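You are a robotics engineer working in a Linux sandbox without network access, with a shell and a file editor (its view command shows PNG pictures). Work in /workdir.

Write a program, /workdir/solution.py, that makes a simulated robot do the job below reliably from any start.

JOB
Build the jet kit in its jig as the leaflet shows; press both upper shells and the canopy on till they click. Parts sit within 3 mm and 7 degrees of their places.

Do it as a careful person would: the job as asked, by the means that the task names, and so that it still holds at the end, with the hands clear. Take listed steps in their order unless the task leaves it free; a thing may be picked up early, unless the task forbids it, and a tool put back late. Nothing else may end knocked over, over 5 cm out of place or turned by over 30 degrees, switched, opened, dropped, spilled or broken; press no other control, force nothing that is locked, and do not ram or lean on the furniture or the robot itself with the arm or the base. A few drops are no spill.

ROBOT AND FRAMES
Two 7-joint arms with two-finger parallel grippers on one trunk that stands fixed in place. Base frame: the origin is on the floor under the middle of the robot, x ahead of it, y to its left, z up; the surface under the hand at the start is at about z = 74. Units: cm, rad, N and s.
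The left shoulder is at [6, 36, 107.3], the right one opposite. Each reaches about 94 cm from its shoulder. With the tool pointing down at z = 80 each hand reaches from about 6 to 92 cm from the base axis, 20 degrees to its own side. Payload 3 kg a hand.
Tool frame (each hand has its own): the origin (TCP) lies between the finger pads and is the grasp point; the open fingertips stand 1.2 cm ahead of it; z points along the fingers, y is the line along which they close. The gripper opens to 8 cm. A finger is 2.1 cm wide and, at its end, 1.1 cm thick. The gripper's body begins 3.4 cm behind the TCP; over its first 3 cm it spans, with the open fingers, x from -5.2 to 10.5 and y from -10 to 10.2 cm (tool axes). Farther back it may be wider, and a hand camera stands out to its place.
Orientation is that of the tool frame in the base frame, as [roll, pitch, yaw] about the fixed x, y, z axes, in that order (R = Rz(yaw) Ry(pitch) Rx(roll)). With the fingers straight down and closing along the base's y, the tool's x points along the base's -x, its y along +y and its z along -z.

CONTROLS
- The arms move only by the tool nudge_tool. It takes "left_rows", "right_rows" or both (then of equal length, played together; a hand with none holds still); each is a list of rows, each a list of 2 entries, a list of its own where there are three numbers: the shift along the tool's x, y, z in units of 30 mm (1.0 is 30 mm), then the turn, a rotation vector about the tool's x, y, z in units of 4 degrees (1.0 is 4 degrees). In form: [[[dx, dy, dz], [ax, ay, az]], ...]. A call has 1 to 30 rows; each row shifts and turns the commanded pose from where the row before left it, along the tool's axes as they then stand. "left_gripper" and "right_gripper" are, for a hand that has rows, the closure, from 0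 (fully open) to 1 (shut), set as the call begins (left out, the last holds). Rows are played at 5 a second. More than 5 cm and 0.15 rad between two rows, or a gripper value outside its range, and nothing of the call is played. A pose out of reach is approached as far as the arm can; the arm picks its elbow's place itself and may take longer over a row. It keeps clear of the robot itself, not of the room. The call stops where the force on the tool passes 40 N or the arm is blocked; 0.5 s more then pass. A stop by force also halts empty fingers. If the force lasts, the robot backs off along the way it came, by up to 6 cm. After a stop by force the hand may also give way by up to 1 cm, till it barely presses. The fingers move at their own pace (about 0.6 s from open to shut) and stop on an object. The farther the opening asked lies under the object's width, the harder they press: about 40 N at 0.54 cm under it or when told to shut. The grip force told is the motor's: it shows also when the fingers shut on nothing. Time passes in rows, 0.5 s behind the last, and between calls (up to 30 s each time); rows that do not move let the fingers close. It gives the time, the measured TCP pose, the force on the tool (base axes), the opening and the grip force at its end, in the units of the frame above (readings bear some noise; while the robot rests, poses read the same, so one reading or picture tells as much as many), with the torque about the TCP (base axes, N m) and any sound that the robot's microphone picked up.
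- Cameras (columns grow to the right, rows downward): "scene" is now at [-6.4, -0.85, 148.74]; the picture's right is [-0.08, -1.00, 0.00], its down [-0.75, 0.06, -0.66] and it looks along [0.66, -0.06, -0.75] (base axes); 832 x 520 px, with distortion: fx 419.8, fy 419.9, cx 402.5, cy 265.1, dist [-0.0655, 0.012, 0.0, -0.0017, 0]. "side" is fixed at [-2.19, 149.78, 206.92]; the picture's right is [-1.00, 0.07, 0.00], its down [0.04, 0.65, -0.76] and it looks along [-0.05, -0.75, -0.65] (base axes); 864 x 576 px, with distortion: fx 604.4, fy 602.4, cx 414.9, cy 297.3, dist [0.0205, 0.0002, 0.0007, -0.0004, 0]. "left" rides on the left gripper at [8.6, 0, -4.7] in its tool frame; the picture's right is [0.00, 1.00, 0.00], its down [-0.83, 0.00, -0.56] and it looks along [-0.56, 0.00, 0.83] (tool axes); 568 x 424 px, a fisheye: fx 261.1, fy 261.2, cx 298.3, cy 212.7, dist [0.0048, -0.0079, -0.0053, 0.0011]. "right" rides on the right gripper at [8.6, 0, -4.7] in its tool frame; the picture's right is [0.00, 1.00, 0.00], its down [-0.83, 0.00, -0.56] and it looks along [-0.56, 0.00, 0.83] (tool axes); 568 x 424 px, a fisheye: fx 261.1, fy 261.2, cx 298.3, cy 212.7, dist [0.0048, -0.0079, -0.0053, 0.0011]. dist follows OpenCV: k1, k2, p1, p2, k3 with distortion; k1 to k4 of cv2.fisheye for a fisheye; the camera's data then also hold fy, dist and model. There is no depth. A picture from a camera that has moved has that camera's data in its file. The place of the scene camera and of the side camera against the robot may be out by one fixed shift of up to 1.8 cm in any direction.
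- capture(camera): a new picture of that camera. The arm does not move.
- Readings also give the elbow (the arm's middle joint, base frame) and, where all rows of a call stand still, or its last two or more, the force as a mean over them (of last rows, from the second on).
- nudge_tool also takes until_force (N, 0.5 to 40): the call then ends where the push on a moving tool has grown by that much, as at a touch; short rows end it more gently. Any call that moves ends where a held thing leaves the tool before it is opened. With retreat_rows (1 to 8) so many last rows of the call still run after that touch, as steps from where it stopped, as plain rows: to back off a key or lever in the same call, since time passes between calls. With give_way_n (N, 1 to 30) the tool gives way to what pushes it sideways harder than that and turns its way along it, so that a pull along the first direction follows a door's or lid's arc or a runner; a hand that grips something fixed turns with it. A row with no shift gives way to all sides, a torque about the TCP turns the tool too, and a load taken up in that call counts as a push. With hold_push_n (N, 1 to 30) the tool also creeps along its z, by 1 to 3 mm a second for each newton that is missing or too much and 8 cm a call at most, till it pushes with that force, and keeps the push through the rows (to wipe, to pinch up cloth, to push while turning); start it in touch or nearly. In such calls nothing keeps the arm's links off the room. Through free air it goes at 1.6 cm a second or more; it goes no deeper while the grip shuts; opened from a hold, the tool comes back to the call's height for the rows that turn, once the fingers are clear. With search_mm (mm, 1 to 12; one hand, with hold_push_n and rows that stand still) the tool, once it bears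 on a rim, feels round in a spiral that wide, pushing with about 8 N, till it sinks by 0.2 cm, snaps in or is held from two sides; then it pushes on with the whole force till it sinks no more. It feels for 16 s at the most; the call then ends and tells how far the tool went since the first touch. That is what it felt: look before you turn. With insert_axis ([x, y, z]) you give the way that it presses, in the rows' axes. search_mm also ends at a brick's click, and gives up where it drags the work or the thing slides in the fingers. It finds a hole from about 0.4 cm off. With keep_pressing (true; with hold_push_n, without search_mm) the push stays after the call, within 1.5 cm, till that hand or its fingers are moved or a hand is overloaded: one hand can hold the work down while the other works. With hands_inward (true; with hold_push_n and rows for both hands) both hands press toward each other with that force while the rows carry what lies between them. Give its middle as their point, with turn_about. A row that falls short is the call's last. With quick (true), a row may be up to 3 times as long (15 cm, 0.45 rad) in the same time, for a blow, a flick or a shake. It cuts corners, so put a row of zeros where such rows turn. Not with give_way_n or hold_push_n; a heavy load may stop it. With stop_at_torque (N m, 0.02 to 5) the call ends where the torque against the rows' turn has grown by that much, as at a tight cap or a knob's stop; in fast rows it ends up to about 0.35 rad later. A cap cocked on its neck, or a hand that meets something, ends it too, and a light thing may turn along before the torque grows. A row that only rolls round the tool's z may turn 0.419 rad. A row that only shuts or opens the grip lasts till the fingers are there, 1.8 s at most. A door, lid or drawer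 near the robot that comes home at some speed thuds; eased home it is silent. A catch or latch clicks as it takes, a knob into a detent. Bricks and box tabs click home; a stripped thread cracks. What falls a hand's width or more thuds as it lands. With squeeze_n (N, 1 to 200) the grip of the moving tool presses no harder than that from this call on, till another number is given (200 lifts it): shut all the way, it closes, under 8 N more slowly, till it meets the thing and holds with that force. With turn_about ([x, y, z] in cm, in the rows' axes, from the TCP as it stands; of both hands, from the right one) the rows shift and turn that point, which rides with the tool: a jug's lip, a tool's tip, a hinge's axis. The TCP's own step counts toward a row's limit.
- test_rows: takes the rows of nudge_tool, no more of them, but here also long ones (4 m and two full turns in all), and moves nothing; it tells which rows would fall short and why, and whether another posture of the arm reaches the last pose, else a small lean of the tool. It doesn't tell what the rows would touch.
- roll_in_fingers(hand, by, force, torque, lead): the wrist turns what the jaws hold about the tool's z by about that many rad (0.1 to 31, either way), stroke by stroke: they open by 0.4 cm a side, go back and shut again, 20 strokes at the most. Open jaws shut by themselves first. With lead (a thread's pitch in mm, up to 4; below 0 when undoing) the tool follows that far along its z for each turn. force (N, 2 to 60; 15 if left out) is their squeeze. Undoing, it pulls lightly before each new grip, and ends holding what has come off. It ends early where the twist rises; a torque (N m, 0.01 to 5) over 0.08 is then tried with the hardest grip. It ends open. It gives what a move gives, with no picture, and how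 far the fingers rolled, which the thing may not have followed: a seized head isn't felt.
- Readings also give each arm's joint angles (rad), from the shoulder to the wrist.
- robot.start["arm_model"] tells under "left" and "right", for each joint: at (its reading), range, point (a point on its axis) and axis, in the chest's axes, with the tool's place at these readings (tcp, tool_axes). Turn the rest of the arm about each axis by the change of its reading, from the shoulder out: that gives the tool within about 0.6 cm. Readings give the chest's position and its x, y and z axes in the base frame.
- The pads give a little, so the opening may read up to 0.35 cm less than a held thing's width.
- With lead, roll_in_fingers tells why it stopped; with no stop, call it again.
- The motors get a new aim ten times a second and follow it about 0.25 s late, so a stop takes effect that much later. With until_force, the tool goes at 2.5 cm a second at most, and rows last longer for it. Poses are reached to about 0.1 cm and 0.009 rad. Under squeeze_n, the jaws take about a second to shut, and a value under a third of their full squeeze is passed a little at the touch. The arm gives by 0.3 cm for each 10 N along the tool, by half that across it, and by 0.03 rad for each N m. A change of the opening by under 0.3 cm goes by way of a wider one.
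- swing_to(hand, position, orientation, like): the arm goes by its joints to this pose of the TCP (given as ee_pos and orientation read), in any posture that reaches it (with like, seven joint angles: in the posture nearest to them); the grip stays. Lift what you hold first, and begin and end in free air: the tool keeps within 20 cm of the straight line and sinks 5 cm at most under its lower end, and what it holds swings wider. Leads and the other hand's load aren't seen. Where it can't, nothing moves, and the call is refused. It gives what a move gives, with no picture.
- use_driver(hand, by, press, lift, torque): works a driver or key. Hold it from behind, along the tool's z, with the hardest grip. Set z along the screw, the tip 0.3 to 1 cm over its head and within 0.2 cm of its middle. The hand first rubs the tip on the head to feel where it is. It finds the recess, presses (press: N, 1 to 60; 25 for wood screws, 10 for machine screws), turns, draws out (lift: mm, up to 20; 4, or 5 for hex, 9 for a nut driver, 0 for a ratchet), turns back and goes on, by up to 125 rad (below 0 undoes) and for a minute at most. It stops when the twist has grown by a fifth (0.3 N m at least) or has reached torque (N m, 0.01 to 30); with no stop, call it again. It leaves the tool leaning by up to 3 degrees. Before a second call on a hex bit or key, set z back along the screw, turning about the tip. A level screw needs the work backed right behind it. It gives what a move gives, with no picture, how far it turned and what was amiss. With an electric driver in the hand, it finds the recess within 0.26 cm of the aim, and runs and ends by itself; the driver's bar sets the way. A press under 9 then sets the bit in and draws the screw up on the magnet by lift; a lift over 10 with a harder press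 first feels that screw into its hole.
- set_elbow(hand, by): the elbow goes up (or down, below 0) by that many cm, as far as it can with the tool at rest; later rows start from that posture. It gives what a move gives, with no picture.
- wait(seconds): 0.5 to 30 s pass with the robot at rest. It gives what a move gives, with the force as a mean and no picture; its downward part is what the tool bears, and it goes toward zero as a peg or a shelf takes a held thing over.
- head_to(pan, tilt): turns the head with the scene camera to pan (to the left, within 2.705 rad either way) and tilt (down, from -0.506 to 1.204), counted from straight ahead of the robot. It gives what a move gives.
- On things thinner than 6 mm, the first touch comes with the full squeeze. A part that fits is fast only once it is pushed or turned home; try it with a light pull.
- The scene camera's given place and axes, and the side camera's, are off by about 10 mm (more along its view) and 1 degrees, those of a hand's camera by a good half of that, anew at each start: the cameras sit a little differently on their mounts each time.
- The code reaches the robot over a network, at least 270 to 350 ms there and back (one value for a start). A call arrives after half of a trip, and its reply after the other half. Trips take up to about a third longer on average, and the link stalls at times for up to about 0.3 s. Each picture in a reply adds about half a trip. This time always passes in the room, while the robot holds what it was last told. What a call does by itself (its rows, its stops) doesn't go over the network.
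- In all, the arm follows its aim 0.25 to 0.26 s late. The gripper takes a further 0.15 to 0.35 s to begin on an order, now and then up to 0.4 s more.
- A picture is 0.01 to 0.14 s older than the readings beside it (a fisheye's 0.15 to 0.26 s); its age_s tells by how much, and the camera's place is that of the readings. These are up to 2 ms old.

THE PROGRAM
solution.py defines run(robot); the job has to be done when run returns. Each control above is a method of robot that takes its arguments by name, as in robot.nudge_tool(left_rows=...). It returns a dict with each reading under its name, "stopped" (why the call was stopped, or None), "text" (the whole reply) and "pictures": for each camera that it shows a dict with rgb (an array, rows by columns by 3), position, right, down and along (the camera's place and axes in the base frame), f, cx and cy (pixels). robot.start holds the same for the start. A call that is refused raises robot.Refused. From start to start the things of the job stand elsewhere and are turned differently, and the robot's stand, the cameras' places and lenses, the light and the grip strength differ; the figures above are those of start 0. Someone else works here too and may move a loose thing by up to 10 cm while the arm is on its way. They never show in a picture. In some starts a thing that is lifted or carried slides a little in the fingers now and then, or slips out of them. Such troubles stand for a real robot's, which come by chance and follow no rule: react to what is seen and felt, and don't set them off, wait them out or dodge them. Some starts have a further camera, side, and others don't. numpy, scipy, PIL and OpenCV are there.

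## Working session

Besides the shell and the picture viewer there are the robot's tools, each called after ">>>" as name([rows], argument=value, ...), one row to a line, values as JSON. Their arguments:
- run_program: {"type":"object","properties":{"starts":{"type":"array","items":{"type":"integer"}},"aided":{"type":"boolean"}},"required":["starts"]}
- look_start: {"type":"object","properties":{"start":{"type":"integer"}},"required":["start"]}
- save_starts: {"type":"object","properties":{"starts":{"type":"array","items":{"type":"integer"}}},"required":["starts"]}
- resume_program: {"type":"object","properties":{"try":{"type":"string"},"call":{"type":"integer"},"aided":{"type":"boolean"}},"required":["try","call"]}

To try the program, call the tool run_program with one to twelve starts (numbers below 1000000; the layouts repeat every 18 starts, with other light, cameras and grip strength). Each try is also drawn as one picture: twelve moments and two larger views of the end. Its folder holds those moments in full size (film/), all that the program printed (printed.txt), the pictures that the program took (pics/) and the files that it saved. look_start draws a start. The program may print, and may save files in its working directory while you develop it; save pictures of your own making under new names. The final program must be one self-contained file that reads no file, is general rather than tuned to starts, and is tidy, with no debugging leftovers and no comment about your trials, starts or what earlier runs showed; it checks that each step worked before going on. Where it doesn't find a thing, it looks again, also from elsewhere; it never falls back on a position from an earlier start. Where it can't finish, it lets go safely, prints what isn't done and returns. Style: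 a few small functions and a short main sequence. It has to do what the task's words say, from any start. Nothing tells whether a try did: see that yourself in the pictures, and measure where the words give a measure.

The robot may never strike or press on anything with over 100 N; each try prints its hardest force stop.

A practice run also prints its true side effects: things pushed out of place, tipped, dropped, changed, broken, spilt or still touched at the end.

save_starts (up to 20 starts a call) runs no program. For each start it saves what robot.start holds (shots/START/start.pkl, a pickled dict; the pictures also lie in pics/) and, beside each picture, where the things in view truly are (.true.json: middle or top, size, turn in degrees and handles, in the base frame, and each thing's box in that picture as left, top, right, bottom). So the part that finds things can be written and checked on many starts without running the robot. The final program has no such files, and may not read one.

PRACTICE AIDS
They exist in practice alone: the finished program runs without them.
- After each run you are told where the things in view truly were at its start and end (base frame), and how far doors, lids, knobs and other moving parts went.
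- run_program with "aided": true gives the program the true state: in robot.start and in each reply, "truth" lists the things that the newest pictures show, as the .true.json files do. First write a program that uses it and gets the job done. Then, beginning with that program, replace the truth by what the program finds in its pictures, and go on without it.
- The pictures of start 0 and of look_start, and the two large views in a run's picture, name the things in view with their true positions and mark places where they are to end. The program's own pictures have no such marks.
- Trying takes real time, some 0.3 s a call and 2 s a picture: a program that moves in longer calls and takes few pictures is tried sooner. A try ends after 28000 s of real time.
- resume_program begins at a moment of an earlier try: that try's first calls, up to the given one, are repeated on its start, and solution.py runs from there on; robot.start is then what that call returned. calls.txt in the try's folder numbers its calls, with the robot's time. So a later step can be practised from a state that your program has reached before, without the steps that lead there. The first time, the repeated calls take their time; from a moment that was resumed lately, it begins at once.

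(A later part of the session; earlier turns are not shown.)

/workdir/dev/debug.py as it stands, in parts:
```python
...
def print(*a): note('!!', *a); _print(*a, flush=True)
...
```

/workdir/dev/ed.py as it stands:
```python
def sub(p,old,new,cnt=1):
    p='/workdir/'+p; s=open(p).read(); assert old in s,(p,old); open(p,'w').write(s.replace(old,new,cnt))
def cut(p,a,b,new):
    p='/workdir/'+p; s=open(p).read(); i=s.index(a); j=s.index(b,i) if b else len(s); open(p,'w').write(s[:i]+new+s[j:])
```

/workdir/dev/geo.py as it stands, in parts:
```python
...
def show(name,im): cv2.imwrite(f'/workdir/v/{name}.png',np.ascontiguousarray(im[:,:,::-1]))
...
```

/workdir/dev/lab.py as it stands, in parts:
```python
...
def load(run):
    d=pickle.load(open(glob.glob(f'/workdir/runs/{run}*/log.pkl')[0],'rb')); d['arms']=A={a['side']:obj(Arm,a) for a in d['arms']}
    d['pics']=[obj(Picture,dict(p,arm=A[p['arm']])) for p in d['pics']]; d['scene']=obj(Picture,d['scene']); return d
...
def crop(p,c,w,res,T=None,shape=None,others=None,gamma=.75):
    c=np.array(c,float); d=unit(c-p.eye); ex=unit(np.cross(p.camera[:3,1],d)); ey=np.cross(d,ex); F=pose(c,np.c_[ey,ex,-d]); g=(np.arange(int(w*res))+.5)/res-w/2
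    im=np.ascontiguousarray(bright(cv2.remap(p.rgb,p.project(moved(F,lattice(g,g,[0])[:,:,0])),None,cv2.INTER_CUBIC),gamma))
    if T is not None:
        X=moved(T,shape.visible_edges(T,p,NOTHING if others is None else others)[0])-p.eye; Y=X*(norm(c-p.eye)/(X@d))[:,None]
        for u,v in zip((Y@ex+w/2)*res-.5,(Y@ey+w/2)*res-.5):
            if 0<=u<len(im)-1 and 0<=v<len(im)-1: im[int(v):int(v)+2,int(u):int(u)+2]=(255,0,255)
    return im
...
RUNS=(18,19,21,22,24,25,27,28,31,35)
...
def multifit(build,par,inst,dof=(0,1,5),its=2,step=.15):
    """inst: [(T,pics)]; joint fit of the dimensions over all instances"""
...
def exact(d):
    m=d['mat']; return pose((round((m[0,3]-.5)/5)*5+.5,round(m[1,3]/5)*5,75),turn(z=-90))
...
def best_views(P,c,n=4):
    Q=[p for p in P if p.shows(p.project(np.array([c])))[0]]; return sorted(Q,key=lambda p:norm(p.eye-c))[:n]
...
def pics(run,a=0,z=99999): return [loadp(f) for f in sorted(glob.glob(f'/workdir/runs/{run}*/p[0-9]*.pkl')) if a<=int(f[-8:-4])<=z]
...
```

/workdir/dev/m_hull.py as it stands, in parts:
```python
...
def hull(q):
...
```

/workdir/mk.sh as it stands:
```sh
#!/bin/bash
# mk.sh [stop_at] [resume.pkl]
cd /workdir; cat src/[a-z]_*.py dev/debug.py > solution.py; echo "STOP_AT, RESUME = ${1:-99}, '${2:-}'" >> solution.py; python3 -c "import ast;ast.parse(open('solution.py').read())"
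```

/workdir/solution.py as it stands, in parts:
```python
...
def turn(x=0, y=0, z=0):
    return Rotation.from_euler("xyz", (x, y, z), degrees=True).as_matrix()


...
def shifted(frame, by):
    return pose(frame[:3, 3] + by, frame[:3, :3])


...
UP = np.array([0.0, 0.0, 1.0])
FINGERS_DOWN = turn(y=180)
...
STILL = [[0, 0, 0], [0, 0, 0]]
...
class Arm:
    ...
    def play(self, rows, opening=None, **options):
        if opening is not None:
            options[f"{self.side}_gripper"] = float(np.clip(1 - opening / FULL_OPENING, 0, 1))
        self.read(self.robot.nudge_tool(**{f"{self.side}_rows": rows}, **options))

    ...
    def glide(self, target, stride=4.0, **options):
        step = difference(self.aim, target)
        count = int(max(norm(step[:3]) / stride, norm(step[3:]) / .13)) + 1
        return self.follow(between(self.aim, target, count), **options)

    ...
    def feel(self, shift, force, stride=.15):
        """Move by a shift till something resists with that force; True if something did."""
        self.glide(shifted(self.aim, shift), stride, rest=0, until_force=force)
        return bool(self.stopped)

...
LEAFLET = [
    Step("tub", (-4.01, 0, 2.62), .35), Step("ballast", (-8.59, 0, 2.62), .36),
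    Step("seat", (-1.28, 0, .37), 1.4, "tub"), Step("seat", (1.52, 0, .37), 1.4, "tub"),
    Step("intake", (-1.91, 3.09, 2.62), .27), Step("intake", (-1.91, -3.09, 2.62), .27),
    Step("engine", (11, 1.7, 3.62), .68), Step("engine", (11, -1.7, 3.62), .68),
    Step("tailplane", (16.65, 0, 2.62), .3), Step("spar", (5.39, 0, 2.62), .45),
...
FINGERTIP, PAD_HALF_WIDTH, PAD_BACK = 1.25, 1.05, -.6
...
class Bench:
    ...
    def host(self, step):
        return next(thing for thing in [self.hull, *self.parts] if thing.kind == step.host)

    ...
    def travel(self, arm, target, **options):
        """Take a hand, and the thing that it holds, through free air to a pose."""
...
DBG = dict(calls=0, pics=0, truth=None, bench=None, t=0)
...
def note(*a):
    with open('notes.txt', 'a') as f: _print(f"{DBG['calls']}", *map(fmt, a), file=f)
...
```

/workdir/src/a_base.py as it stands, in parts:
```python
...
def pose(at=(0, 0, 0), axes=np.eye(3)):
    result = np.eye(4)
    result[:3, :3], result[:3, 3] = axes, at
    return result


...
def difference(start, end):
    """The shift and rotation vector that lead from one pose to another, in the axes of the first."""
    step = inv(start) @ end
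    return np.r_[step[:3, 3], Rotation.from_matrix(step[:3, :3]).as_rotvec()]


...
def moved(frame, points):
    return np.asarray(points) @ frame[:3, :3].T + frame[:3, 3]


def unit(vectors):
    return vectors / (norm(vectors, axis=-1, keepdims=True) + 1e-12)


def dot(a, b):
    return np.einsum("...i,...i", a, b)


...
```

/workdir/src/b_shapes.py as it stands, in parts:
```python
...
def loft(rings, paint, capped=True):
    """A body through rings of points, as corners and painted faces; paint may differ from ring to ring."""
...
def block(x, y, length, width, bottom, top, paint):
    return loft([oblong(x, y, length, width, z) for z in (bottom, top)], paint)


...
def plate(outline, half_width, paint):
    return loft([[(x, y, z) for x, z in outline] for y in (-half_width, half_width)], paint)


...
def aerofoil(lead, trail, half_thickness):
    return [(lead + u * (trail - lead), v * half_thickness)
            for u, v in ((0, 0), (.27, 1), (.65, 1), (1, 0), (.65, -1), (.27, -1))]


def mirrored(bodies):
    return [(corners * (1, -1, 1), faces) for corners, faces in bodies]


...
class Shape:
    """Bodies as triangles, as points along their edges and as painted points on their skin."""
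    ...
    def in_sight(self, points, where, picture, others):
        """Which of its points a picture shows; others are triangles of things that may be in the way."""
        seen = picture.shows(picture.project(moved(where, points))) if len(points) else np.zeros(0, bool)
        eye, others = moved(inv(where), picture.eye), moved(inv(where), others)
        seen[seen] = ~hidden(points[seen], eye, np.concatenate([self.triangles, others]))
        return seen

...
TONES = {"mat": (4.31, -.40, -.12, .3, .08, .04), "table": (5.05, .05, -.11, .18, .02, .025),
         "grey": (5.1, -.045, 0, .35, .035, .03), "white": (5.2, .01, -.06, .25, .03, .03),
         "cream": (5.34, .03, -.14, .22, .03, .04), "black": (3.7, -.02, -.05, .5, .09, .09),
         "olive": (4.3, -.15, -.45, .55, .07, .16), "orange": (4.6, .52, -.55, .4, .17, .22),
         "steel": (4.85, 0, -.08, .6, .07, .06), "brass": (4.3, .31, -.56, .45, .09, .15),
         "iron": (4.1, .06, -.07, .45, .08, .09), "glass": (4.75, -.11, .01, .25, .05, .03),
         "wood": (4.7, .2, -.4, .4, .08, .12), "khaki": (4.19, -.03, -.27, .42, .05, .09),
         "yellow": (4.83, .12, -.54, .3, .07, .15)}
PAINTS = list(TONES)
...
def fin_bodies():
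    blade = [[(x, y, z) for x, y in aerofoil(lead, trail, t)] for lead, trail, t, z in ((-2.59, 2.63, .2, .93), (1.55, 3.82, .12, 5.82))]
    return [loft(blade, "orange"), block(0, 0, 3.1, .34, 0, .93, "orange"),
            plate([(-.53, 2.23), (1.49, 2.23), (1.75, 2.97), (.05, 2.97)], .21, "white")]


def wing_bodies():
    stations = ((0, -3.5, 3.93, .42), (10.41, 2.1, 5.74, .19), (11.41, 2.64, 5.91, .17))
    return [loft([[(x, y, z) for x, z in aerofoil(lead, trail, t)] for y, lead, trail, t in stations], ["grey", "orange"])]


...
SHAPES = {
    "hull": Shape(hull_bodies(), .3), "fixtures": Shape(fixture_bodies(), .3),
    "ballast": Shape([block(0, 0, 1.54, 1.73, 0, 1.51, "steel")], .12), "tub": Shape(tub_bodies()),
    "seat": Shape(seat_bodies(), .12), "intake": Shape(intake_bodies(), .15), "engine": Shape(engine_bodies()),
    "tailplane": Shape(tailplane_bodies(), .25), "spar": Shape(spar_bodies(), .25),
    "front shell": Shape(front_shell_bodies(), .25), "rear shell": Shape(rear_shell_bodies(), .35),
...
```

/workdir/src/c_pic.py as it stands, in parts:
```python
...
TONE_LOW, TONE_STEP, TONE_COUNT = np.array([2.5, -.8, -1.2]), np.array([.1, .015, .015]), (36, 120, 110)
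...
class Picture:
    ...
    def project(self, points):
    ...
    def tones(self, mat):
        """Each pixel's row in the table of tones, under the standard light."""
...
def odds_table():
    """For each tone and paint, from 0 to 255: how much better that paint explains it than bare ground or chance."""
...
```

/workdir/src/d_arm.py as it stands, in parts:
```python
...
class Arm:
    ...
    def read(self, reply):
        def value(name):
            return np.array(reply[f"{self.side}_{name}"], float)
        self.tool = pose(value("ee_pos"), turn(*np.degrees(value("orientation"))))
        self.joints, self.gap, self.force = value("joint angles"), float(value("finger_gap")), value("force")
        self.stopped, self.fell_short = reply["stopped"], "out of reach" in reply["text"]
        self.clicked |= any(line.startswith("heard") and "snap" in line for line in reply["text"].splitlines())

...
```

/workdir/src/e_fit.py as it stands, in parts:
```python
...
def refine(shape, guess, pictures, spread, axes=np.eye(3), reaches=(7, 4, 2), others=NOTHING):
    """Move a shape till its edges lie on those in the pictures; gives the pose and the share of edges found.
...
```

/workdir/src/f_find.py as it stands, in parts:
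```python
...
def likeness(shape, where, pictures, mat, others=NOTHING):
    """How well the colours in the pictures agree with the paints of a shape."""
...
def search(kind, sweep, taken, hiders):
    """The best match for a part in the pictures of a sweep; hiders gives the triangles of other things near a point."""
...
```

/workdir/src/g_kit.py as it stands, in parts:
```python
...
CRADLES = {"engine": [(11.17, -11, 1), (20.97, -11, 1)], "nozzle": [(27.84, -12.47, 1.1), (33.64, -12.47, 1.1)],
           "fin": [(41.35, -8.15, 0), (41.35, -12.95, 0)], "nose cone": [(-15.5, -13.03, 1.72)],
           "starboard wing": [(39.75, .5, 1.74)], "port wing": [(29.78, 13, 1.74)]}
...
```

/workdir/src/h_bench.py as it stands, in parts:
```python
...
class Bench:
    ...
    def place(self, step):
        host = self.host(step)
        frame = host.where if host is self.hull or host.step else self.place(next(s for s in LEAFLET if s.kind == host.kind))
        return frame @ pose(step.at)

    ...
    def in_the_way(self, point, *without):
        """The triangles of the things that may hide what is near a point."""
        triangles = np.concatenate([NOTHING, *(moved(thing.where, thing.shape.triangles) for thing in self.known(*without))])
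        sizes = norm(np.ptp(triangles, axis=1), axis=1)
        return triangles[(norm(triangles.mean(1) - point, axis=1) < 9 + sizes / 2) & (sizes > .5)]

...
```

```bash
cd /workdir; for s in 54 55 57 60 61 63 64 71; do echo == $s; grep -E "(touch|rub).* fin|OK fin|NOT fin|pop" runs/027_start$s/printed.txt | cut -c1-90; done; echo; grep -h -E "inhand TRUE" runs/027*/printed.txt | python3 -c "
import sys,re
for l in sys.stdin:
    v=[float(x) for x in re.search(r'\[(.*?)\]',l).group(1).split()]
    if max(map(abs,v))>.24: print(l.strip())"; grep -E "track" runs/027*/printed.txt | awk '{for(i=1;i<=NF;i++) if($i ~ /^q0/){a=substr($i,2); b=substr($(i+1),2); if(b>a+0.08) print; break}}' | cut -c10-130
```

```text
== 54
== 55
641 touch fin [-0.02 0.08 0.80|0.1 -0.1 -0.1] False (-0.4 0.2 0.2)
643 touch fin [-0.00 -0.04 0.03|0.0 0.0 -0.2] False (-0.7 0.7 1.2)
651 => OK fin TRUE[-0.01  0.05  0.04] dyaw-0 tilt0/0 cpu295 real1440
677 touch fin [-0.05 0.04 0.71|-0.3 -0.1 -0.0] False (0.3 0.4 -0.6)
679 touch fin [-0.02 0.09 0.03|-0.0 -0.1 0.3] False (0.6 1.7 1.2)
687 => OK fin TRUE[-0.03  0.08  0.03] dyaw-0 tilt0/0 cpu301 real1488
711 HEARD ['heard: snap, pop']
859 HEARD ['heard: pop']
954 HEARD ['heard: pop']
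1051 HEARD ['heard: pop']
1066 HEARD ['heard: pop']
== 57
== 60
623 touch fin [-0.02 0.05 0.78|0.0 0.1 -0.1] False (-0.2 0.4 -0.3)
625 touch fin [-0.03 0.14 -0.00|0.0 0.1 -0.1] False (1.0 1.0 1.1)
633 => OK fin TRUE[-0.1   0.06  0.03] dyaw1 tilt0/0 cpu320 real1484
== 61
== 63
== 64
556 touch fin [0.03 0.05 0.88|0.2 -0.1 -0.2] False (0.6 0.3 0.6)
558 touch fin [-0.07 -0.02 0.79|0.2 -0.0 -0.2] False (1.0 0.2 1.6)
560 touch fin [-0.06 0.05 0.75|0.1 -0.0 -0.2] False (-0.6 2.4 1.5)
562 touch fin [-0.06 0.03 0.74|0.2 -0.0 -0.3] False (-0.1 2.0 2.1)
564 touch fin [0.04 -0.01 0.78|0.2 -0.0 -0.3] False (-0.6 1.5 2.0)
572 touch fin [0.06 0.00 0.96|0.3 -0.3 -0.2] False (0.0 0.0 -0.1)
574 touch fin [-0.18 0.14 0.77|0.3 0.2 0.4] False (-0.7 2.8 1.9)
575 HEARD ['heard: pop']
576 touch fin [0.07 0.02 0.75|0.3 -0.2 -0.0] False (0.1 1.8 1.6)
578 touch fin [-0.08 0.03 0.07|0.3 -0.1 -0.0] False (-0.1 3.1 2.3)
586 => OK fin TRUE[-0.21 -0.    0.14] dyaw0 tilt1/0 cpu268 real1324
612 touch fin [0.01 0.19 0.82|0.3 -0.1 0.3] False (0.3 0.7 0.4)
614 touch fin [-0.11 -0.04 0.07|0.2 0.2 0.3] False (0.0 -0.1 0.6)
622 => OK fin TRUE[-0.18  0.15  0.14] dyaw0 tilt3/0 cpu274 real1373
== 71

202   inhand TRUE[-0.25  0.09 -0.01] dyaw-1 tilt1/0
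944   inhand TRUE[ 0.01 -0.09 -0.38] dyaw1 tilt4/0
880   inhand TRUE[ 0.    0.29 -1.09] dyaw1 tilt25/0
start55/printed.txt:944 track starboard wing 85 q0.07 q0.23 [-0.04 -0.46 -0.24|-1.9 -0.2 0.5]
start55/printed.txt:980 track starboard wing 105 q0.09 q0.46 [0.03 -0.01 -0.61|7.6 -2.3 0.4]
start57/printed.txt:200 track seat 63 q0.25 q0.53 [0.11 0.01 -0.07|0.4 -0.1 0.0]
start57/printed.txt:403 track intake 143 q0.62 q0.71 [-0.00 0.13 -0.03|-0.5 -0.0 -0.3]
start57/printed.txt:442 track intake 110 q0.34 q0.54 [-0.02 0.01 0.09|0.3 0.9 0.2]
start57/printed.txt:608 track spar 196 q0.14 q0.56 [0.03 -0.00 -0.14|-0.0 -0.3 -0.1]
start60/printed.txt:96 track ballast 39 q0.44 q0.56 [-0.40 -0.02 0.52|-0.0 -9.9 0.1]
start63/printed.txt:225 track intake 120 q0.54 q0.67 [-0.01 0.06 -0.01|3.1 0.0 -0.4]
start64/printed.txt:867 track port wing 132 q0.42 q0.78 [0.00 0.01 -0.09|-1.2 -0.4 -0.1]
start64/printed.txt:880 track port wing 132 q0.06 q0.19 [-0.41 0.84 1.10|7.9 6.8 1.5]
start71/printed.txt:102 track ballast 36 q0.45 q0.60 [-0.30 -0.01 0.28|-0.1 16.8 0.1]
start71/printed.txt:118 track ballast 36 q0.35 q0.48 [0.45 0.01 -0.51|-0.2 2.1 -0.2]
start71/printed.txt:324 track intake 117 q0.59 q0.73 [-0.00 0.05 0.03|2.2 -0.3 -0.8]
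```

```bash
cd /workdir; ./lg 027_start55 636 725 'misfit|^[0-9]+ (close|found|held|track|wide)|located $|inhand $' ; ./lg 027_start55 825 960 'misfit|^[0-9]+ (close|found|held|track|wide)|located $|inhand $' 
```

```text
637   inhand TRUE[ 0.02  0.06 -0.05] dyaw0 tilt0/0
641 touch fin [-0.02 0.08 0.80|0.1 -0.1 -0.1] False (-0.4 0.2 0.2)
642 rub [-0.00 -0.04 0.40|0.1 0.1 -0.1] False (0.7 2.6 0.7)
643 touch fin [-0.00 -0.04 0.03|0.0 0.0 -0.2] False (-0.7 0.7 1.2)
651 sits fin q0.32 q0.32 [-0.02 -0.09 0.01|-0.7 -0.4 -0.8]
651 => OK fin TRUE[-0.01  0.05  0.04] dyaw-0 tilt0/0 cpu295 real1440
651 --- 13 fin
657   located TRUE[ 0.01  0.07 -0.01] dyaw-0 tilt0/0
657 plan right w0.4 tcp[1.  0.  3.8] lean0/0 c0.5 from[ 41.2 -13.   -0. ]
667 gap fin -0.18 (2.0 0.0 0.1) [0.02 0.00 -0.05|0.5 0.4 0.3]
668   inhand TRUE[ 0.03  0.02 -0.01] dyaw-0 tilt1/0
671   inhand TRUE[0.03 0.06 0.05] dyaw0 tilt0/0
677 touch fin [-0.05 0.04 0.71|-0.3 -0.1 -0.0] False (0.3 0.4 -0.6)
678 rub [-0.02 0.06 0.01|0.2 0.3 0.3] False (1.2 2.3 3.6)
679 touch fin [-0.02 0.09 0.03|-0.0 -0.1 0.3] False (0.6 1.7 1.2)
687 sits fin q0.26 q0.26 [-0.03 0.01 0.03|0.5 -0.4 0.1]
687 => OK fin TRUE[-0.03  0.08  0.03] dyaw-0 tilt0/0 cpu301 real1488
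687 --- 14 canopy
693 plan right w3.1 tcp[ 0.3 -0.   1.8] lean0/0 c1.0 from[ -2.9 -11.9  -0. ]
701 gap canopy -0.21 (-0.2 -0.6 -0.3) [0.01 0.05 0.02|0.1 0.3 -0.3]
711 HEARD ['heard: snap, pop']
711 touch canopy [0.01 0.08 -0.05|0.4 0.1 -0.2] True (1.7 1.3 0.6)
712 press canopy [0.02 0.08 -0.07|0.3 0.0 -0.2] True (-0.1 0.1 0.0)
722 sits canopy q0.68 q0.68 [-0.02 0.01 0.00|0.2 -0.6 -0.3]
722 => OK canopy  cpu310 real1548
722 --- 15 nozzle
832   located TRUE[-0.06  0.11 -0.04] dyaw0 tilt0/0
832 plan right w5.6 tcp[1.96 4.9  0.97] lean18/18 c3.4 from[39.7  0.5  1.7]
843 gap starboard wing 0.15 (-0.9 -0.1 2.9) [0.00 -0.03 -0.10|0.2 -0.0 0.0]
844   inhand TRUE[ 0.05  0.23 -0.03] dyaw0 tilt0/0
847   inhand TRUE[ 0.01  0.14 -0.02] dyaw0 tilt0/0
853 touch starboard wing [0.01 3.81 -0.11|0.2 -0.1 0.2] False (0.7 0.0 1.0)
854 rub [0.05 3.76 0.08|-0.1 -0.0 -0.0] False (2.9 0.2 -0.3)
855 touch starboard wing [0.03 3.77 0.10|0.0 -0.2 -0.2] False (1.9 0.2 -0.6)
856 rub [0.04 3.77 -0.06|0.1 -0.0 -0.2] False (3.0 -0.1 -0.4)
857 touch starboard wing [0.03 3.71 -0.00|-0.1 -0.1 -0.1] False (0.3 0.1 -0.5)
858 rub [-0.16 3.22 -0.06|-0.1 0.1 -0.0] False (0.9 2.0 0.5)
859 HEARD ['heard: pop']
859 touch starboard wing [-0.19 -0.18 -0.13|0.1 0.1 -0.3] False (0.0 1.3 -0.1)
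860 HEARD ['heard: snap']
867 sits starboard wing q0.47 q0.50 [-0.01 0.20 0.17|-2.6 1.2 -0.7]
867 => OK starboard wing TRUE[-0.02  0.17 -0.24] dyaw-0 tilt2/0 cpu380 real1871
867 --- 19 port wing
873   located TRUE[-0.06  0.06 -0.04] dyaw-0 tilt0/0
873 plan right w5.9 tcp[ 1.86 -4.15  0.55] lean0/0 c1.3 from[29.7 13.3  1.7]
884 gap port wing 0.06 (-3.5 -0.3 -0.1) [-0.02 0.00 0.02|0.4 0.0 0.5]
885   inhand TRUE[ 0.07  0.17 -0.06] dyaw-1 tilt1/0
888   inhand TRUE[ 0.07  0.08 -0.05] dyaw-1 tilt0/0
894 touch port wing [-0.02 -0.79 -0.01|0.1 0.2 0.2] False (0.7 1.4 -0.1)
895 rub [-0.03 0.01 0.04|0.2 -0.1 -0.0] False (-1.5 3.1 0.5)
896 touch port wing [-0.03 0.05 0.06|0.1 -0.1 -0.0] False (-0.3 2.7 0.3)
904 sits port wing q0.53 q0.54 [0.05 0.11 0.30|1.7 1.7 -0.0]
904 => OK port wing TRUE[-0.11  0.22 -0.13] dyaw-0 tilt1/0 cpu389 real1942
918 sits fin q0.21 q0.22 [-0.04 0.03 0.14|5.1 -0.4 -0.0]
918 sits fin q0.17 q0.21 [-0.10 -0.05 0.06|-6.7 -1.7 -0.4]
918 sits nozzle q0.38 q0.43 [0.06 -0.01 0.07|-2.3 3.4 -1.0]
918 sits nozzle q0.41 q0.43 [0.01 -0.07 0.03|0.2 3.1 1.9]
918 sits nose cone q0.64 q0.64 [0.01 -0.01 -0.13|9.5 -1.7 0.2]
918 sits starboard wing q0.55 q0.55 [-0.15 0.25 0.22|-1.5 2.3 1.0]
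918 sits port wing q0.67 q0.67 [0.05 0.10 0.25|1.1 2.3 0.0]
The fin needs a closer look.
The starboard wing needs a closer look.
918 --- 13 fin
924   located TRUE[-0.06  0.01 -0.04] dyaw1 tilt5/6
924 --- 18 starboard wing
930   located TRUE[-0.02 -0.02 -0.18] dyaw-0 tilt1/2
930 plan left w5.9 tcp[1.67 4.13 0.7 ] lean4/6 c1.7 from[5.3 4.5 3.8]
940 gap starboard wing 0.15 (-0.3 -0.7 -0.6) [0.03 0.03 0.05|-0.3 0.2 0.1]
941   inhand TRUE[ 0.12 -0.03 -0.22] dyaw-0 tilt1/2
944   inhand TRUE[ 0.01 -0.09 -0.38] dyaw1 tilt4/0
949 touch starboard wing [-0.11 4.06 -0.03|0.1 0.0 -0.2] False (-1.1 0.4 2.1)
950 rub [-0.08 3.55 -0.13|0.6 0.0 -0.3] False (1.0 1.4 1.2)
951 touch starboard wing [0.02 2.99 -0.07|0.6 -0.0 -0.1] False (-1.2 1.2 0.8)
952 rub [0.03 2.42 -0.06|0.6 -0.0 -0.1] False (-0.7 -1.3 1.3)
953 touch starboard wing [-0.04 1.83 -0.01|0.6 -0.0 -0.1] False (-0.5 -0.5 2.3)
954 HEARD ['heard: pop']
954 rub [0.09 0.93 -0.21|0.7 0.1 -0.2] False (0.8 0.9 0.1)
955 touch starboard wing [0.03 -0.47 -0.19|0.7 0.1 -0.2] False (0.8 0.4 0.3)
```

```bash
cd /workdir; cat > /tmp/a.py <<'E'
exec(open('/workdir/dev/lab.py').read())
rows=[]
P=pics('027_start64',758,763)+pics('027_start64',795,800)
ims=[]
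for p in P:
    b=p.bench; k='starboard wing' if p.n<790 else 'port wing'; t=next(t for t in b.parts if t.kind==k)
    T=pics('027_start64',776 if p.n<790 else 813,776 if p.n<790 else 813)[0].bench; T=next(t for t in T.parts if t.kind==k).where
    ims.append(crop(p,moved(T,(1,2*(1 if p.n<790 else -1),0)),14,38,T,t.shape))
show('a',np.vstack([np.hstack(ims[:3]),np.hstack(ims[3:6])]))
E
python3 /tmp/a.py
```

```text
(no output)
```

View /workdir/v/a.png

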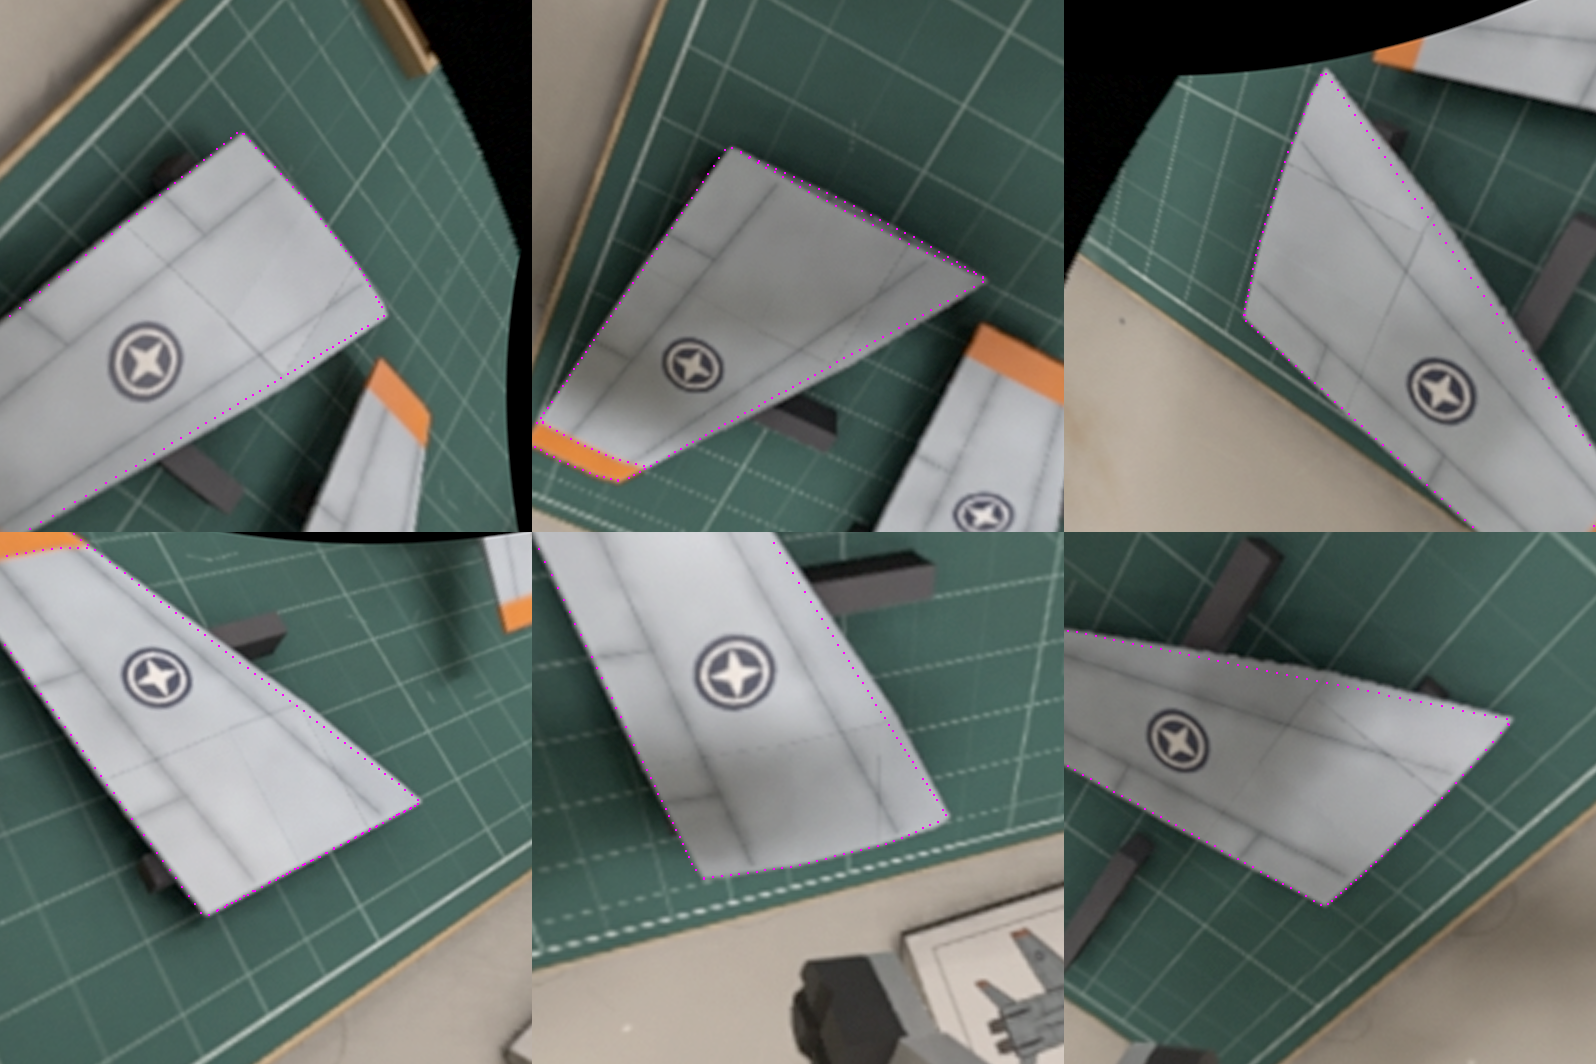

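```bash
cd /workdir; cat > /tmp/a.py <<'E'
exec(open('/workdir/dev/lab.py').read())
import mesh as M, inspect as I
print(I.getsource(M.Mesh)[:1500])
E
python3 /tmp/a.py; grep -n "def \(loft\|box\|prism\|mirror\)" dev/mesh.py; ls dev; grep -l multifit dev/* /tmp/*.py
```

```text
class Mesh:
    def __init__(s,prims,step=.2):
        V=[];F=[];s.col=[];k=0
        for v,f in prims:
            V.append(v); F+=[[i+k for i in a] for a,c in f]; s.col+=[c for a,c in f]; k+=len(v)
        s.V=V=np.vstack(V); s.F=F; E={}
        s.tri=np.array([(f[0],f[i],f[i+1]) for f in F for i in range(1,len(f)-1)])
        N=np.array([np.cross(V[f]-V[f[0]],np.roll(V[f],-1,0)-V[f[0]]).sum(0) for f in F]); N/=np.linalg.norm(N,axis=1,keepdims=True)+1e-12
        for i,f in enumerate(F):
            for a,b in zip(f,f[1:]+f[:1]): E.setdefault((min(a,b),max(a,b)),[]).append(i)
        C=np.array([V[f].mean(0) for f in F]); rows=[]
        for (a,b),fs in E.items():
            l=np.linalg.norm(V[b]-V[a])
            if l<.06: continue
            t=(V[b]-V[a])/l; w=[np.cross(N[f],t) for f in(fs[0],fs[-1])]; w=[u*np.sign(u@(C[f]-V[a])) for u,f in zip(w,(fs[0],fs[-1]))]
            sharp=w[0]@w[1]>-.8 or s.col[fs[0]]!=s.col[fs[-1]]; n=max(1,round(l/step))
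            rows+=[(a,b,(i+.5)/n,sharp,l/n,*t,*w[0],*w[1]) for i in range(n)]
        r=np.array(rows); s.a,s.b=r[:,0].astype(int),r[:,1].astype(int); s.t=r[:,2:3]; s.sharp=r[:,3]>0; s.len=r[:,4]; s.T,s.W0,s.W1=r[:,5:8],r[:,8:11],r[:,11:14]
        s.P=s.pts(V)
    def pts(s,V): return V[s.a]*(1-s.t)+V[s.b]*s.t
    def visible(s,eye,extra=None):
        n=np.cross(s.P-eye,s.T); sil=(n*s.W0).sum(1)*(n*s.W1).sum(1)>0
        i=np.nonzero(sil|s.sharp)[0]; tr=s.V[s.tri]
        if extra is not None: tr=np.concatenate([tr,extra])

4:def loft(rings,col,caps=True):
10:def box(x0,x1,y0,y1,z0,z1,col): return loft([rect(x0,x1,y0,y1,z0),rect(x0,x1,y0,y1,z1)],col)
c_006_start10.pkl
c_006_start15.pkl
c_007_start10.pkl
c_007_start12.pkl
c_008_start12.pkl
c_011_start0.pkl
cal.py
debug.py
ed.py
geo.py
hull.pkl
lab.py
m_hull.py
m_parts.py
m_shell.py
mesh.py
mv.py
parts.pkl
shell.pkl
t_ik.py
x0.py
x_reach.py
dev/lab.py
```

```bash
cd /workdir; cat > /tmp/w.py <<'E'
exec(open('/workdir/dev/lab.py').read())
inst=[]
def wings(run,a,z,k,nxt):
    P=pics(run,a,z); T=next(t for t in pics(run,nxt,nxt)[0].bench.parts if t.kind==k).where; return k,T,P
L=[wings('027_start64',758,763,'starboard wing',776),wings('027_start64',795,800,'port wing',813),wings('027_start55',826,832,'starboard wing',844),wings('027_start55',868,873,'port wing',885)]
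for r in RUNS:
    d=load(f'022_start{r}'); m=exact(d)
    for k in ('starboard wing','port wing'):
        T=m@pose(CRADLES[k][0]); P=best_views(d['pics'],moved(T,SHAPES[k].centre),5); P=[p for p in P if norm(p.eye-moved(T,SHAPES[k].centre))<26]
        if len(P)>=3:
            T2,s=refine(SHAPES[k],T,P,(.3,.3,.005,.05,.05,3))
            if s>.4: L.append((k,T2,P))
def mk(side):
    def build(l0,l1,l2,l3,t0,t1,t2,t3,y1,y2,y3,h0,h1,h2,zl,zt):
        st=((0,l0,t0,h0),(y1,l1,t1,h1),(y2,l2,t2,h2),(y3,l3,t3,h2-.02))
        b=[loft([[(x,y,z+(zl if i==0 else zt if i==3 else 0)) for i,(x,z) in enumerate(aerofoil(l,t,h))] for y,l,t,h in st],['grey','grey','orange'])]
        return b if side>0 else mirrored(b)
    return build
par=dict(l0=-3.5,l1=-1.75,l2=2.1,l3=2.64,t0=3.93,t1=4.6,t2=5.74,t3=5.91,y1=3.7,y2=10.41,y3=11.41,h0=.42,h1=.4,h2=.19,zl=0,zt=0)
for side,k in ((1,'starboard wing'),(-1,'port wing')):
    I=[(T,P) for kk,T,P in L if kk==k]
    q,Ts=multifit(mk(side),par,I,its=3)
    print(np.array([difference(a[0],b) for a,b in zip(I,Ts)])[:,[0,1,5]].T)
E
OMP_NUM_THREADS=1 python3 /tmp/w.py
```

```text
4 sup 0.85 l0=-3.54?, l1=-1.67?, l2=2.09?, l3=2.66?, t0=3.89?, t1=4.70?, t2=5.75?, t3=5.90?, y1=3.96?, y2=10.42, y3=11.43, h0=0.39, h1=0.40?, h2=0.16?, zl=0.01, zt=0.03
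[[-0.043  0.013  0.055  0.079]
 [-0.006 -0.022 -0.025 -0.033]
 [-0.002  0.002  0.003  0.007]]
12 sup 0.86 l0=-3.54?, l1=-1.62?, l2=2.11?, l3=2.70?, t0=3.90?, t1=4.72?, t2=5.76?, t3=5.92?, y1=4.01?, y2=10.40, y3=11.42, h0=0.42, h1=0.40?, h2=0.14, zl=0.01, zt=0.02
[[-0.026  0.015  0.022  0.018  0.057 -0.01   0.039  0.046  0.024  0.03   0.014  0.049]
 [ 0.005  0.016  0.016  0.02   0.026  0.005  0.022  0.019  0.016  0.029  0.015  0.027]
 [-0.001 -0.005 -0.005 -0.005 -0.007 -0.003 -0.006 -0.006 -0.005 -0.006 -0.004 -0.007]]
```

```bash
cd /workdir; python3 - <<'E'
exec(open('dev/ed.py').read())
sub('src/b_shapes.py','''    stations = ((0, -3.5, 3.93, .42), (10.41, 2.1, 5.74, .19), (11.41, 2.64, 5.91, .17))
    return [loft([[(x, y, z) for x, z in aerofoil(lead, trail, t)] for y, lead, trail, t in stations], ["grey", "orange"])]''',
'''    stations = ((0, -3.54, 3.9, .41), (4, -1.64, 4.71, .4), (10.41, 2.1, 5.75, .16), (11.42, 2.68, 5.91, .14))
    return [loft([[(x, y, z) for x, z in aerofoil(lead, trail, t)] for y, lead, trail, t in stations], ["grey", "grey", "orange"])]''')
E
cat > dev/mkx.sh <<'E'
#!/bin/bash
# mkx.sh experiment.py state.pkl : solution.py = src + debug + experiment (defines _run(robot) using DBG['bench'])
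cd /workdir; ./mk.sh 99 $2; cat $1 >> solution.py
E
chmod +x dev/mkx.sh
cat > /tmp/x1.py <<'E'
def _run(robot):
    b = DBG['bench']; arm = b.arms[1]; b.host(LEAFLET[14])
    r = robot.nudge_tool(right_rows=[STILL] * 4); note([k for k in r if k != 'truth']); note(r['text'][:1500].replace('\n', ' ; '))
    def press(at, way=-UP, forces=(3, 6, 10, 14), yaw=0):
        tool = b.hull.where @ pose(np.array(at) + (0, 0, FINGERTIP), turn(z=yaw) @ FINGERS_DOWN); way = b.hull.where[:3, :3] @ way
        b.travel(arm, shifted(tool, -way * 1.0), opening=0)
        for f in forces:
            arm.feel(way * 1.6, f, .1); arm.play([STILL] * 3)
            note('press', at, f, difference(b.hull.where @ pose(at), arm.tool)[:3].round(2).tolist(), arm.force)
        arm.glide(shifted(arm.aim, -way * 1.5), 1)
    press((-3.9, 0, 6.8), forces=(3, 6)); press((-8.6, 0, 5.1), forces=(3, 6)); press((6, 0, 6.5), forces=(3, 6))
    press((8, -2.2, 5.7), way=np.array([0, 1., 0]), forces=(1.5, 1.5, 1.5, 1.5, 1.5, 1.5))
    press((6, 0, 6.5), forces=(3, 6))
    press((-3.9, -2.3, 5.6), way=np.array([0, 1., 0]), forces=(1.5, 1.5, 1.5, 1.5, 1.5))
    press((-3.9, 0, 6.8), forces=(3, 6)); press((-8.6, 0, 5.1), forces=(3, 6))
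    arm.glide(shifted(arm.aim, 5 * UP))
E
dev/mkx.sh /tmp/x1.py /workdir/runs/027_start55/s15.pkl; python3 -c "
import pickle
for s in (54,55,57,60,61,63,64,71):
    print(s,{i:pickle.load(open(f'/workdir/runs/027_start{s}/s{i}.pkl','rb'))['calls'] for i in range(10,20) if __import__('os').path.exists(f'/workdir/runs/027_start{s}/s{i}.pkl')})"
```

```text
54 {10: 465, 11: 505, 12: 538}
55 {10: 539, 11: 577, 12: 615, 13: 918, 14: 687, 15: 722, 16: 755, 17: 791, 18: 924, 19: 867}
57 {10: 636, 11: 676, 12: 716}
60 {10: 524, 11: 566, 12: 598, 13: 633}
61 {10: 444, 11: 482, 12: 521}
63 {10: 557, 11: 596, 12: 634}
64 {10: 419, 11: 456, 12: 532, 13: 586, 14: 622, 15: 653, 16: 688, 17: 719, 18: 757, 19: 794}
71 {10: 583, 11: 622, 12: 664}
```

>>> resume_program(try="027_start55", call=722, aided=true)

```text
start 55: the program crashed; ended at 1584 s after 12 calls; force stops 2, the hardest at 45 N; side effects: kit canopy on the floor; kit belly was pushed out of place; picture: runs/029_start55/film.png
truly, at the start (base frame, cm): nose ballast middle [67.8, -6.4, 75.7], turned 107.0 degrees; cockpit tub middle [73.5, 38.5, 76.0], turned -64.0 degrees; ejection seat middle [73.6, 33.2, 76.5], turned 176.0 degrees; ejection seat middle [80.2, -13.4, 76.5], turned -169.0 degrees; air intake middle [64.5, 34.7, 76.1], turned -15.0 degrees; jet engine middle [64.5, -1.2, 76.0], turned -180.0 degrees; exhaust nozzle middle [63.0, -19.1, 76.1], turned 18.0 degrees; port kit wing middle [82.8, -21.0, 76.7], turned -90.0 degrees; tail fin middle [62.5, -31.9, 77.9], turned -90.0 degrees; air intake middle [64.9, 14.8, 76.1], turned 73.0 degrees; jet engine middle [64.5, -11.0, 76.0], turned -180.0 degrees; exhaust nozzle middle [63.0, -24.9, 76.1], turned 18.0 degrees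; starboard kit wing middle [81.7, -31.0, 76.7], turned -90.0 degrees; tail fin middle [67.3, -31.9, 77.9], turned -90.0 degrees; spar carrier middle [89.9, 32.0, 76.2], turned -70.0 degrees; tailplane middle [88.0, 48.1, 75.3], turned -145.0 degrees
truly, at the end (base frame, cm): nose ballast middle [61.2, 2.4, 79.3], turned -97.0 degrees; cockpit tub middle [61.8, 7.0, 79.6], turned 83.0 degrees; ejection seat middle [61.6, 5.7, 80.5], turned 84.0 degrees; ejection seat middle [61.4, 8.5, 80.8], turned 83.0 degrees; air intake middle [65.0, 8.2, 79.7], turned 83.0 degrees; jet engine middle [61.8, 22.1, 79.6], turned -7.0 degrees; exhaust nozzle middle [53.7, -18.8, 76.1], turned -177.0 degrees; port kit wing middle [73.5, -20.9, 76.7], turned -89.0 degrees; tail fin middle [53.0, -32.3, 78.1], turned -89.0 degrees; air intake middle [58.8, 9.0, 79.7], turned 83.0 degrees; jet engine middle [65.1, 21.7, 79.6], turned -7.0 degrees; exhaust nozzle middle [53.6, -25.0, 76.1], turned 45.0 degrees; starboard kit wing middle [72.3, -30.9, 76.7], turned -90.0 degrees; tail fin middle [68.6, -10.2, 77.4], turned -89.0 degrees; spar carrier middle [79.9, 37.9, 76.2], turned -73.0 degrees; tailplane middle [64.3, 29.0, 79.5], turned 83.0 degrees
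Traceback (most recent call last):
  File "solution.py", line 2024, in run
    try: _run(robot)
         ~~~~^^^^^^^
  File "solution.py", line 2037, in _run
    press((-3.9, 0, 6.8), forces=(3, 6)); press((-8.6, 0, 5.1), forces=(3, 6)); press((6, 0, 6.5), forces=(3, 6))
                                          ~~~~~^^^^^^^^^^^^^^^^^^^^^^^^^^^^^^^
  File "solution.py", line 2032, in press
    b.travel(arm, shifted(tool, -way * 1.0), opening=0)
    ~~~~~~~~^^^^^^^^^^^^^^^^^^^^^^^^^^^^^^^^^^^^^^^^^^^
  File "solution.py", line 1236, in travel
    raise Trouble(f"the {arm.side} hand did not get through")
<run_path>.Trouble: the right hand did not get through
```

View /workdir/runs/029_start55/film.png

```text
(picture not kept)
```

```bash
cd /workdir; cat runs/029_start55/notes.txt | cut -c1-1600; sed -n '718,724p' runs/027_start55/calls.txt; sed -n '718,724p' runs/029_start55/calls.txt
```

```text
723 ['stopped', 'text', 'time_s', 'left_ee_pos', 'left_orientation', 'left_force', 'left_mean force', 'left_moment', 'left_finger_gap', 'left_grasp_force', 'left_joint angles', 'left_elbow', 'right_ee_pos', 'right_orientation', 'right_force', 'right_mean force', 'right_moment', 'right_finger_gap', 'right_grasp_force', 'right_joint angles', 'right_elbow', "right joints allow a turn about the tool's z of", 'chest position', 'chest axes', 'head pan, tilt', 'stops so far', 'pictures']
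723 time_s: 1555.1 ; left_ee_pos: [71.35, 23.09, 85.22] ; left_orientation: [-3.14, -0.59, -1.569] ; left_force: [0.3, -1.0, 0.3] ; left_mean force: [0.11, -0.17, -0.08] ; left_moment: [-0.01, -0.03, 0.0] ; left_finger_gap: 8.0 ; left_grasp_force: 0.0 ; left_joint angles: [-0.131, 0.663, 0.25, 1.766, 0.635, 0.791, 1.168] ; left_elbow: [31.99, 37.2, 127.38] ; right_ee_pos: [42.03, -35.98, 137.29] ; right_orientation: [-3.14, 0.525, -3.142] ; right_force: [1.0, -0.3, 0.1] ; right_mean force: [0.06, -0.1, 0.1] ; right_moment: [0.01, 0.03, 0.02] ; right_finger_gap: 4.35 ; right_grasp_force: 0.0 ; right_joint angles: [-0.017, -0.831, 0.009, 2.19, 0.01, 1.257, -0.01] ; right_elbow: [-12.03, -35.72, 134.82] ; right joints allow a turn about the tool's z of: [2.793, -4.363] ; chest position: [0.01, -0.0, 107.3] ; chest axes: [[1.0, 0.0, 0.0], [0.0, 1.0, 0.0], [0.0, 0.0, 1.0]] ; head pan, tilt: [0.0, 0.85] ; stops so far: 2, the hardest at 45 N
728 press (-3.9, 0, 6.8) 3 [-0.01, 0.02, 0.6] (0.8 -0.3 0.6)
730 press (-3.9, 0, 6.8) 6 [-0.05, -0.04, -0.93] (0.2 0.0 -0.2)
732 SHORT d as far as the arm can: row 4 (row 4: joint 7 at its end (1 is at the shoulder); short by 1.0 cm and 0.0 rad)
733 SHORT d as far as the arm can: row 3 (row 3: joint 7 at its end (1 is at the shoulder); short by 2.0 cm and 0.0 rad)
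733 end rss96 pics0 cpu3 real11
718 1509.3 s capture
719 1511.8 s nudge_tool
720 1512.1 s capture
721 1515.7 s nudge_tool
722 1516.0 s capture
723 1522.0 s nudge_tool
724 1524.3 s swing_to
718 1546.7 s capture
719 1549.1 s nudge_tool
720 1549.4 s capture
721 1553.0 s nudge_tool
722 1553.3 s capture
723 1555.1 s nudge_tool
724 1558.1 s nudge_tool
```

```bash
cd /workdir
cat > /tmp/a.py <<'E'
exec(open('/workdir/dev/lab.py').read())
S=SHAPES['fin']; data={p:[] for p in set(S.paints)}; cases=[]
for s,a in ((54,538),(57,716),(60,598),(61,521),(63,634),(71,664),(55,615),(64,532)):
    P=pics(f'027_start{s}',a+1,a+8)[:3]; b=P[-1].bench; T=b.mat@pose(CRADLES['fin'][0]); t=min([t for t in b.parts if t.kind=='fin'],key=lambda t:norm(t.where-T))
    oth=b.in_the_way(t.centre,t); T,sup=refine(S,T,P,(.5,.5,.4,8,8,8),others=oth); cases.append((s,T,P,b,oth,sup))
    for p in P:
        seen=np.flatnonzero(S.in_sight(S.skin,T,p,oth)); pts=moved(T,S.skin[seen]); c,r=p.project(pts).round().astype(int).T
        tn=np.array(np.unravel_index(p.tones(b.mat)[r,c],TONE_COUNT)).T*TONE_STEP+TONE_LOW
        w=np.abs(dot(unit(pts-p.eye),S.normals[seen]@T[:3,:3].T))
        for k in data: data[k].append(np.c_[tn,w][S.paints[seen]==k])
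for k,v in data.items():
    v=np.vstack(v); v=v[v[:,3]>.3]; print(PAINTS[k],len(v)); print(np.percentile(v[:,:3],[5,15,50,85,95],axis=0).T)
def test(**k):
    TONES.update(k); odds_table.cache_clear(); print(k,[f'{sup:.2f}x{likeness(S,T,P,b.mat,oth):.2f}' for s,T,P,b,oth,sup in cases])
test(); test(orange=(4.3,.56,-.66,.55,.16,.27)); test(orange=(4.1,.58,-.72,.45,.14,.25))
E
OMP_NUM_THREADS=1 python3 /tmp/a.py
```

```text
white 214
[[ 3.8   4.    4.4   4.7   4.8 ]
 [ 0.08  0.11  0.2   0.39  0.46]
 [-0.53 -0.44 -0.31 -0.22 -0.21]]
orange 2718
[[ 3.3   3.5   4.    4.4   4.8 ]
 [ 0.39  0.55  0.67  0.73  0.76]
 [-1.16 -1.06 -0.9  -0.65 -0.42]]
{} ['0.48x0.33', '0.44x0.48', '0.62x0.38', '0.50x0.37', '0.61x0.32', '0.60x0.33', '0.66x0.38', '0.62x0.36']
{'orange': (4.3, 0.56, -0.66, 0.55, 0.16, 0.27)} ['0.48x0.48', '0.44x0.62', '0.62x0.49', '0.50x0.49', '0.61x0.41', '0.60x0.44', '0.66x0.51', '0.62x0.56']
{'orange': (4.1, 0.58, -0.72, 0.45, 0.14, 0.25)} ['0.48x0.55', '0.44x0.67', '0.62x0.55', '0.50x0.56', '0.61x0.45', '0.60x0.48', '0.66x0.58', '0.62x0.63']
```

```bash
cd /workdir; python3 - <<'E'
exec(open('dev/ed.py').read())
sub('src/b_shapes.py','''"yellow": (4.83, .12, -.54, .3, .07, .15)}''','''"yellow": (4.83, .12, -.54, .3, .07, .15), "rust": (4.05, .64, -.85, .5, .13, .25)}''')
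sub('src/b_shapes.py','''    return [loft(blade, "orange"), block(0, 0, 3.1, .34, 0, .93, "orange"),
            plate([(-.53, 2.23), (1.49, 2.23), (1.75, 2.97), (.05, 2.97)], .21, "white")]''','''    return [loft(blade, "rust"), block(0, 0, 3.1, .34, 0, .93, "rust"),
            plate([(-.53, 2.23), (1.49, 2.23), (1.75, 2.97), (.05, 2.97)], .21, "wood")]''')
E
cat > /tmp/a.py <<'E'
exec(open('/workdir/dev/lab.py').read())
cases=[]
for s,a in ((54,538),(57,716),(60,598),(61,521),(63,634),(71,664),(55,615),(64,532)):
    P=pics(f'027_start{s}',a+1,a+8)[:3]; b=P[-1].bench; T=b.mat@pose(CRADLES['fin'][0]); t=min([t for t in b.parts if t.kind=='fin'],key=lambda t:norm(t.where-T))
    cases.append((s,T,P,b,b.in_the_way(t.centre,t)))
for s,a,z,i in ((55,644,651,12),(55,680,687,13),(60,626,633,12),(64,579,586,12),(64,615,622,13)):
    P=pics(f'027_start{s}',a,z); b=P[-1].bench; T=b.place(LEAFLET[i]); t=min([t for t in b.parts if t.kind=='fin'],key=lambda t:norm(t.where-T))
    cases.append((s,T,P,b,b.in_the_way(t.centre,t)))
def test(S):
    out=[]
    for s,T,P,b,oth in cases:
        W,sup=refine(S,T,P,(.5,.5,.4,8,8,8),others=oth); out.append(f'{sup:.2f}x{likeness(S,W,P,b.mat,oth):.2f}')
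    print(*out)
test(SHAPES['fin']); test(Shape(fin_bodies()[:2]))
ims=[]
for s,T,P,b,oth in (cases[0],cases[6],cases[8],cases[11]):
    W,_=refine(SHAPES['fin'],T,P,(.5,.5,.4,8,8,8),others=oth)
    ims.append(np.vstack([crop(p,moved(W,(.5,0,2.5)),9,40,W,SHAPES['fin'],oth) for p in P[:3]]))
show('a',np.hstack(ims))
E
OMP_NUM_THREADS=1 python3 /tmp/a.py
```

```text
0.48x0.65 0.44x0.73 0.62x0.66 0.50x0.67 0.61x0.55 0.60x0.58 0.66x0.67 0.62x0.70 0.65x0.67 0.64x0.68 0.61x0.68 0.67x0.53 0.59x0.64
0.51x0.58 0.50x0.63 0.57x0.61 0.50x0.61 0.61x0.50 0.56x0.52 0.63x0.63 0.63x0.66 0.63x0.62 0.63x0.63 0.61x0.62 0.67x0.52 0.54x0.60
```

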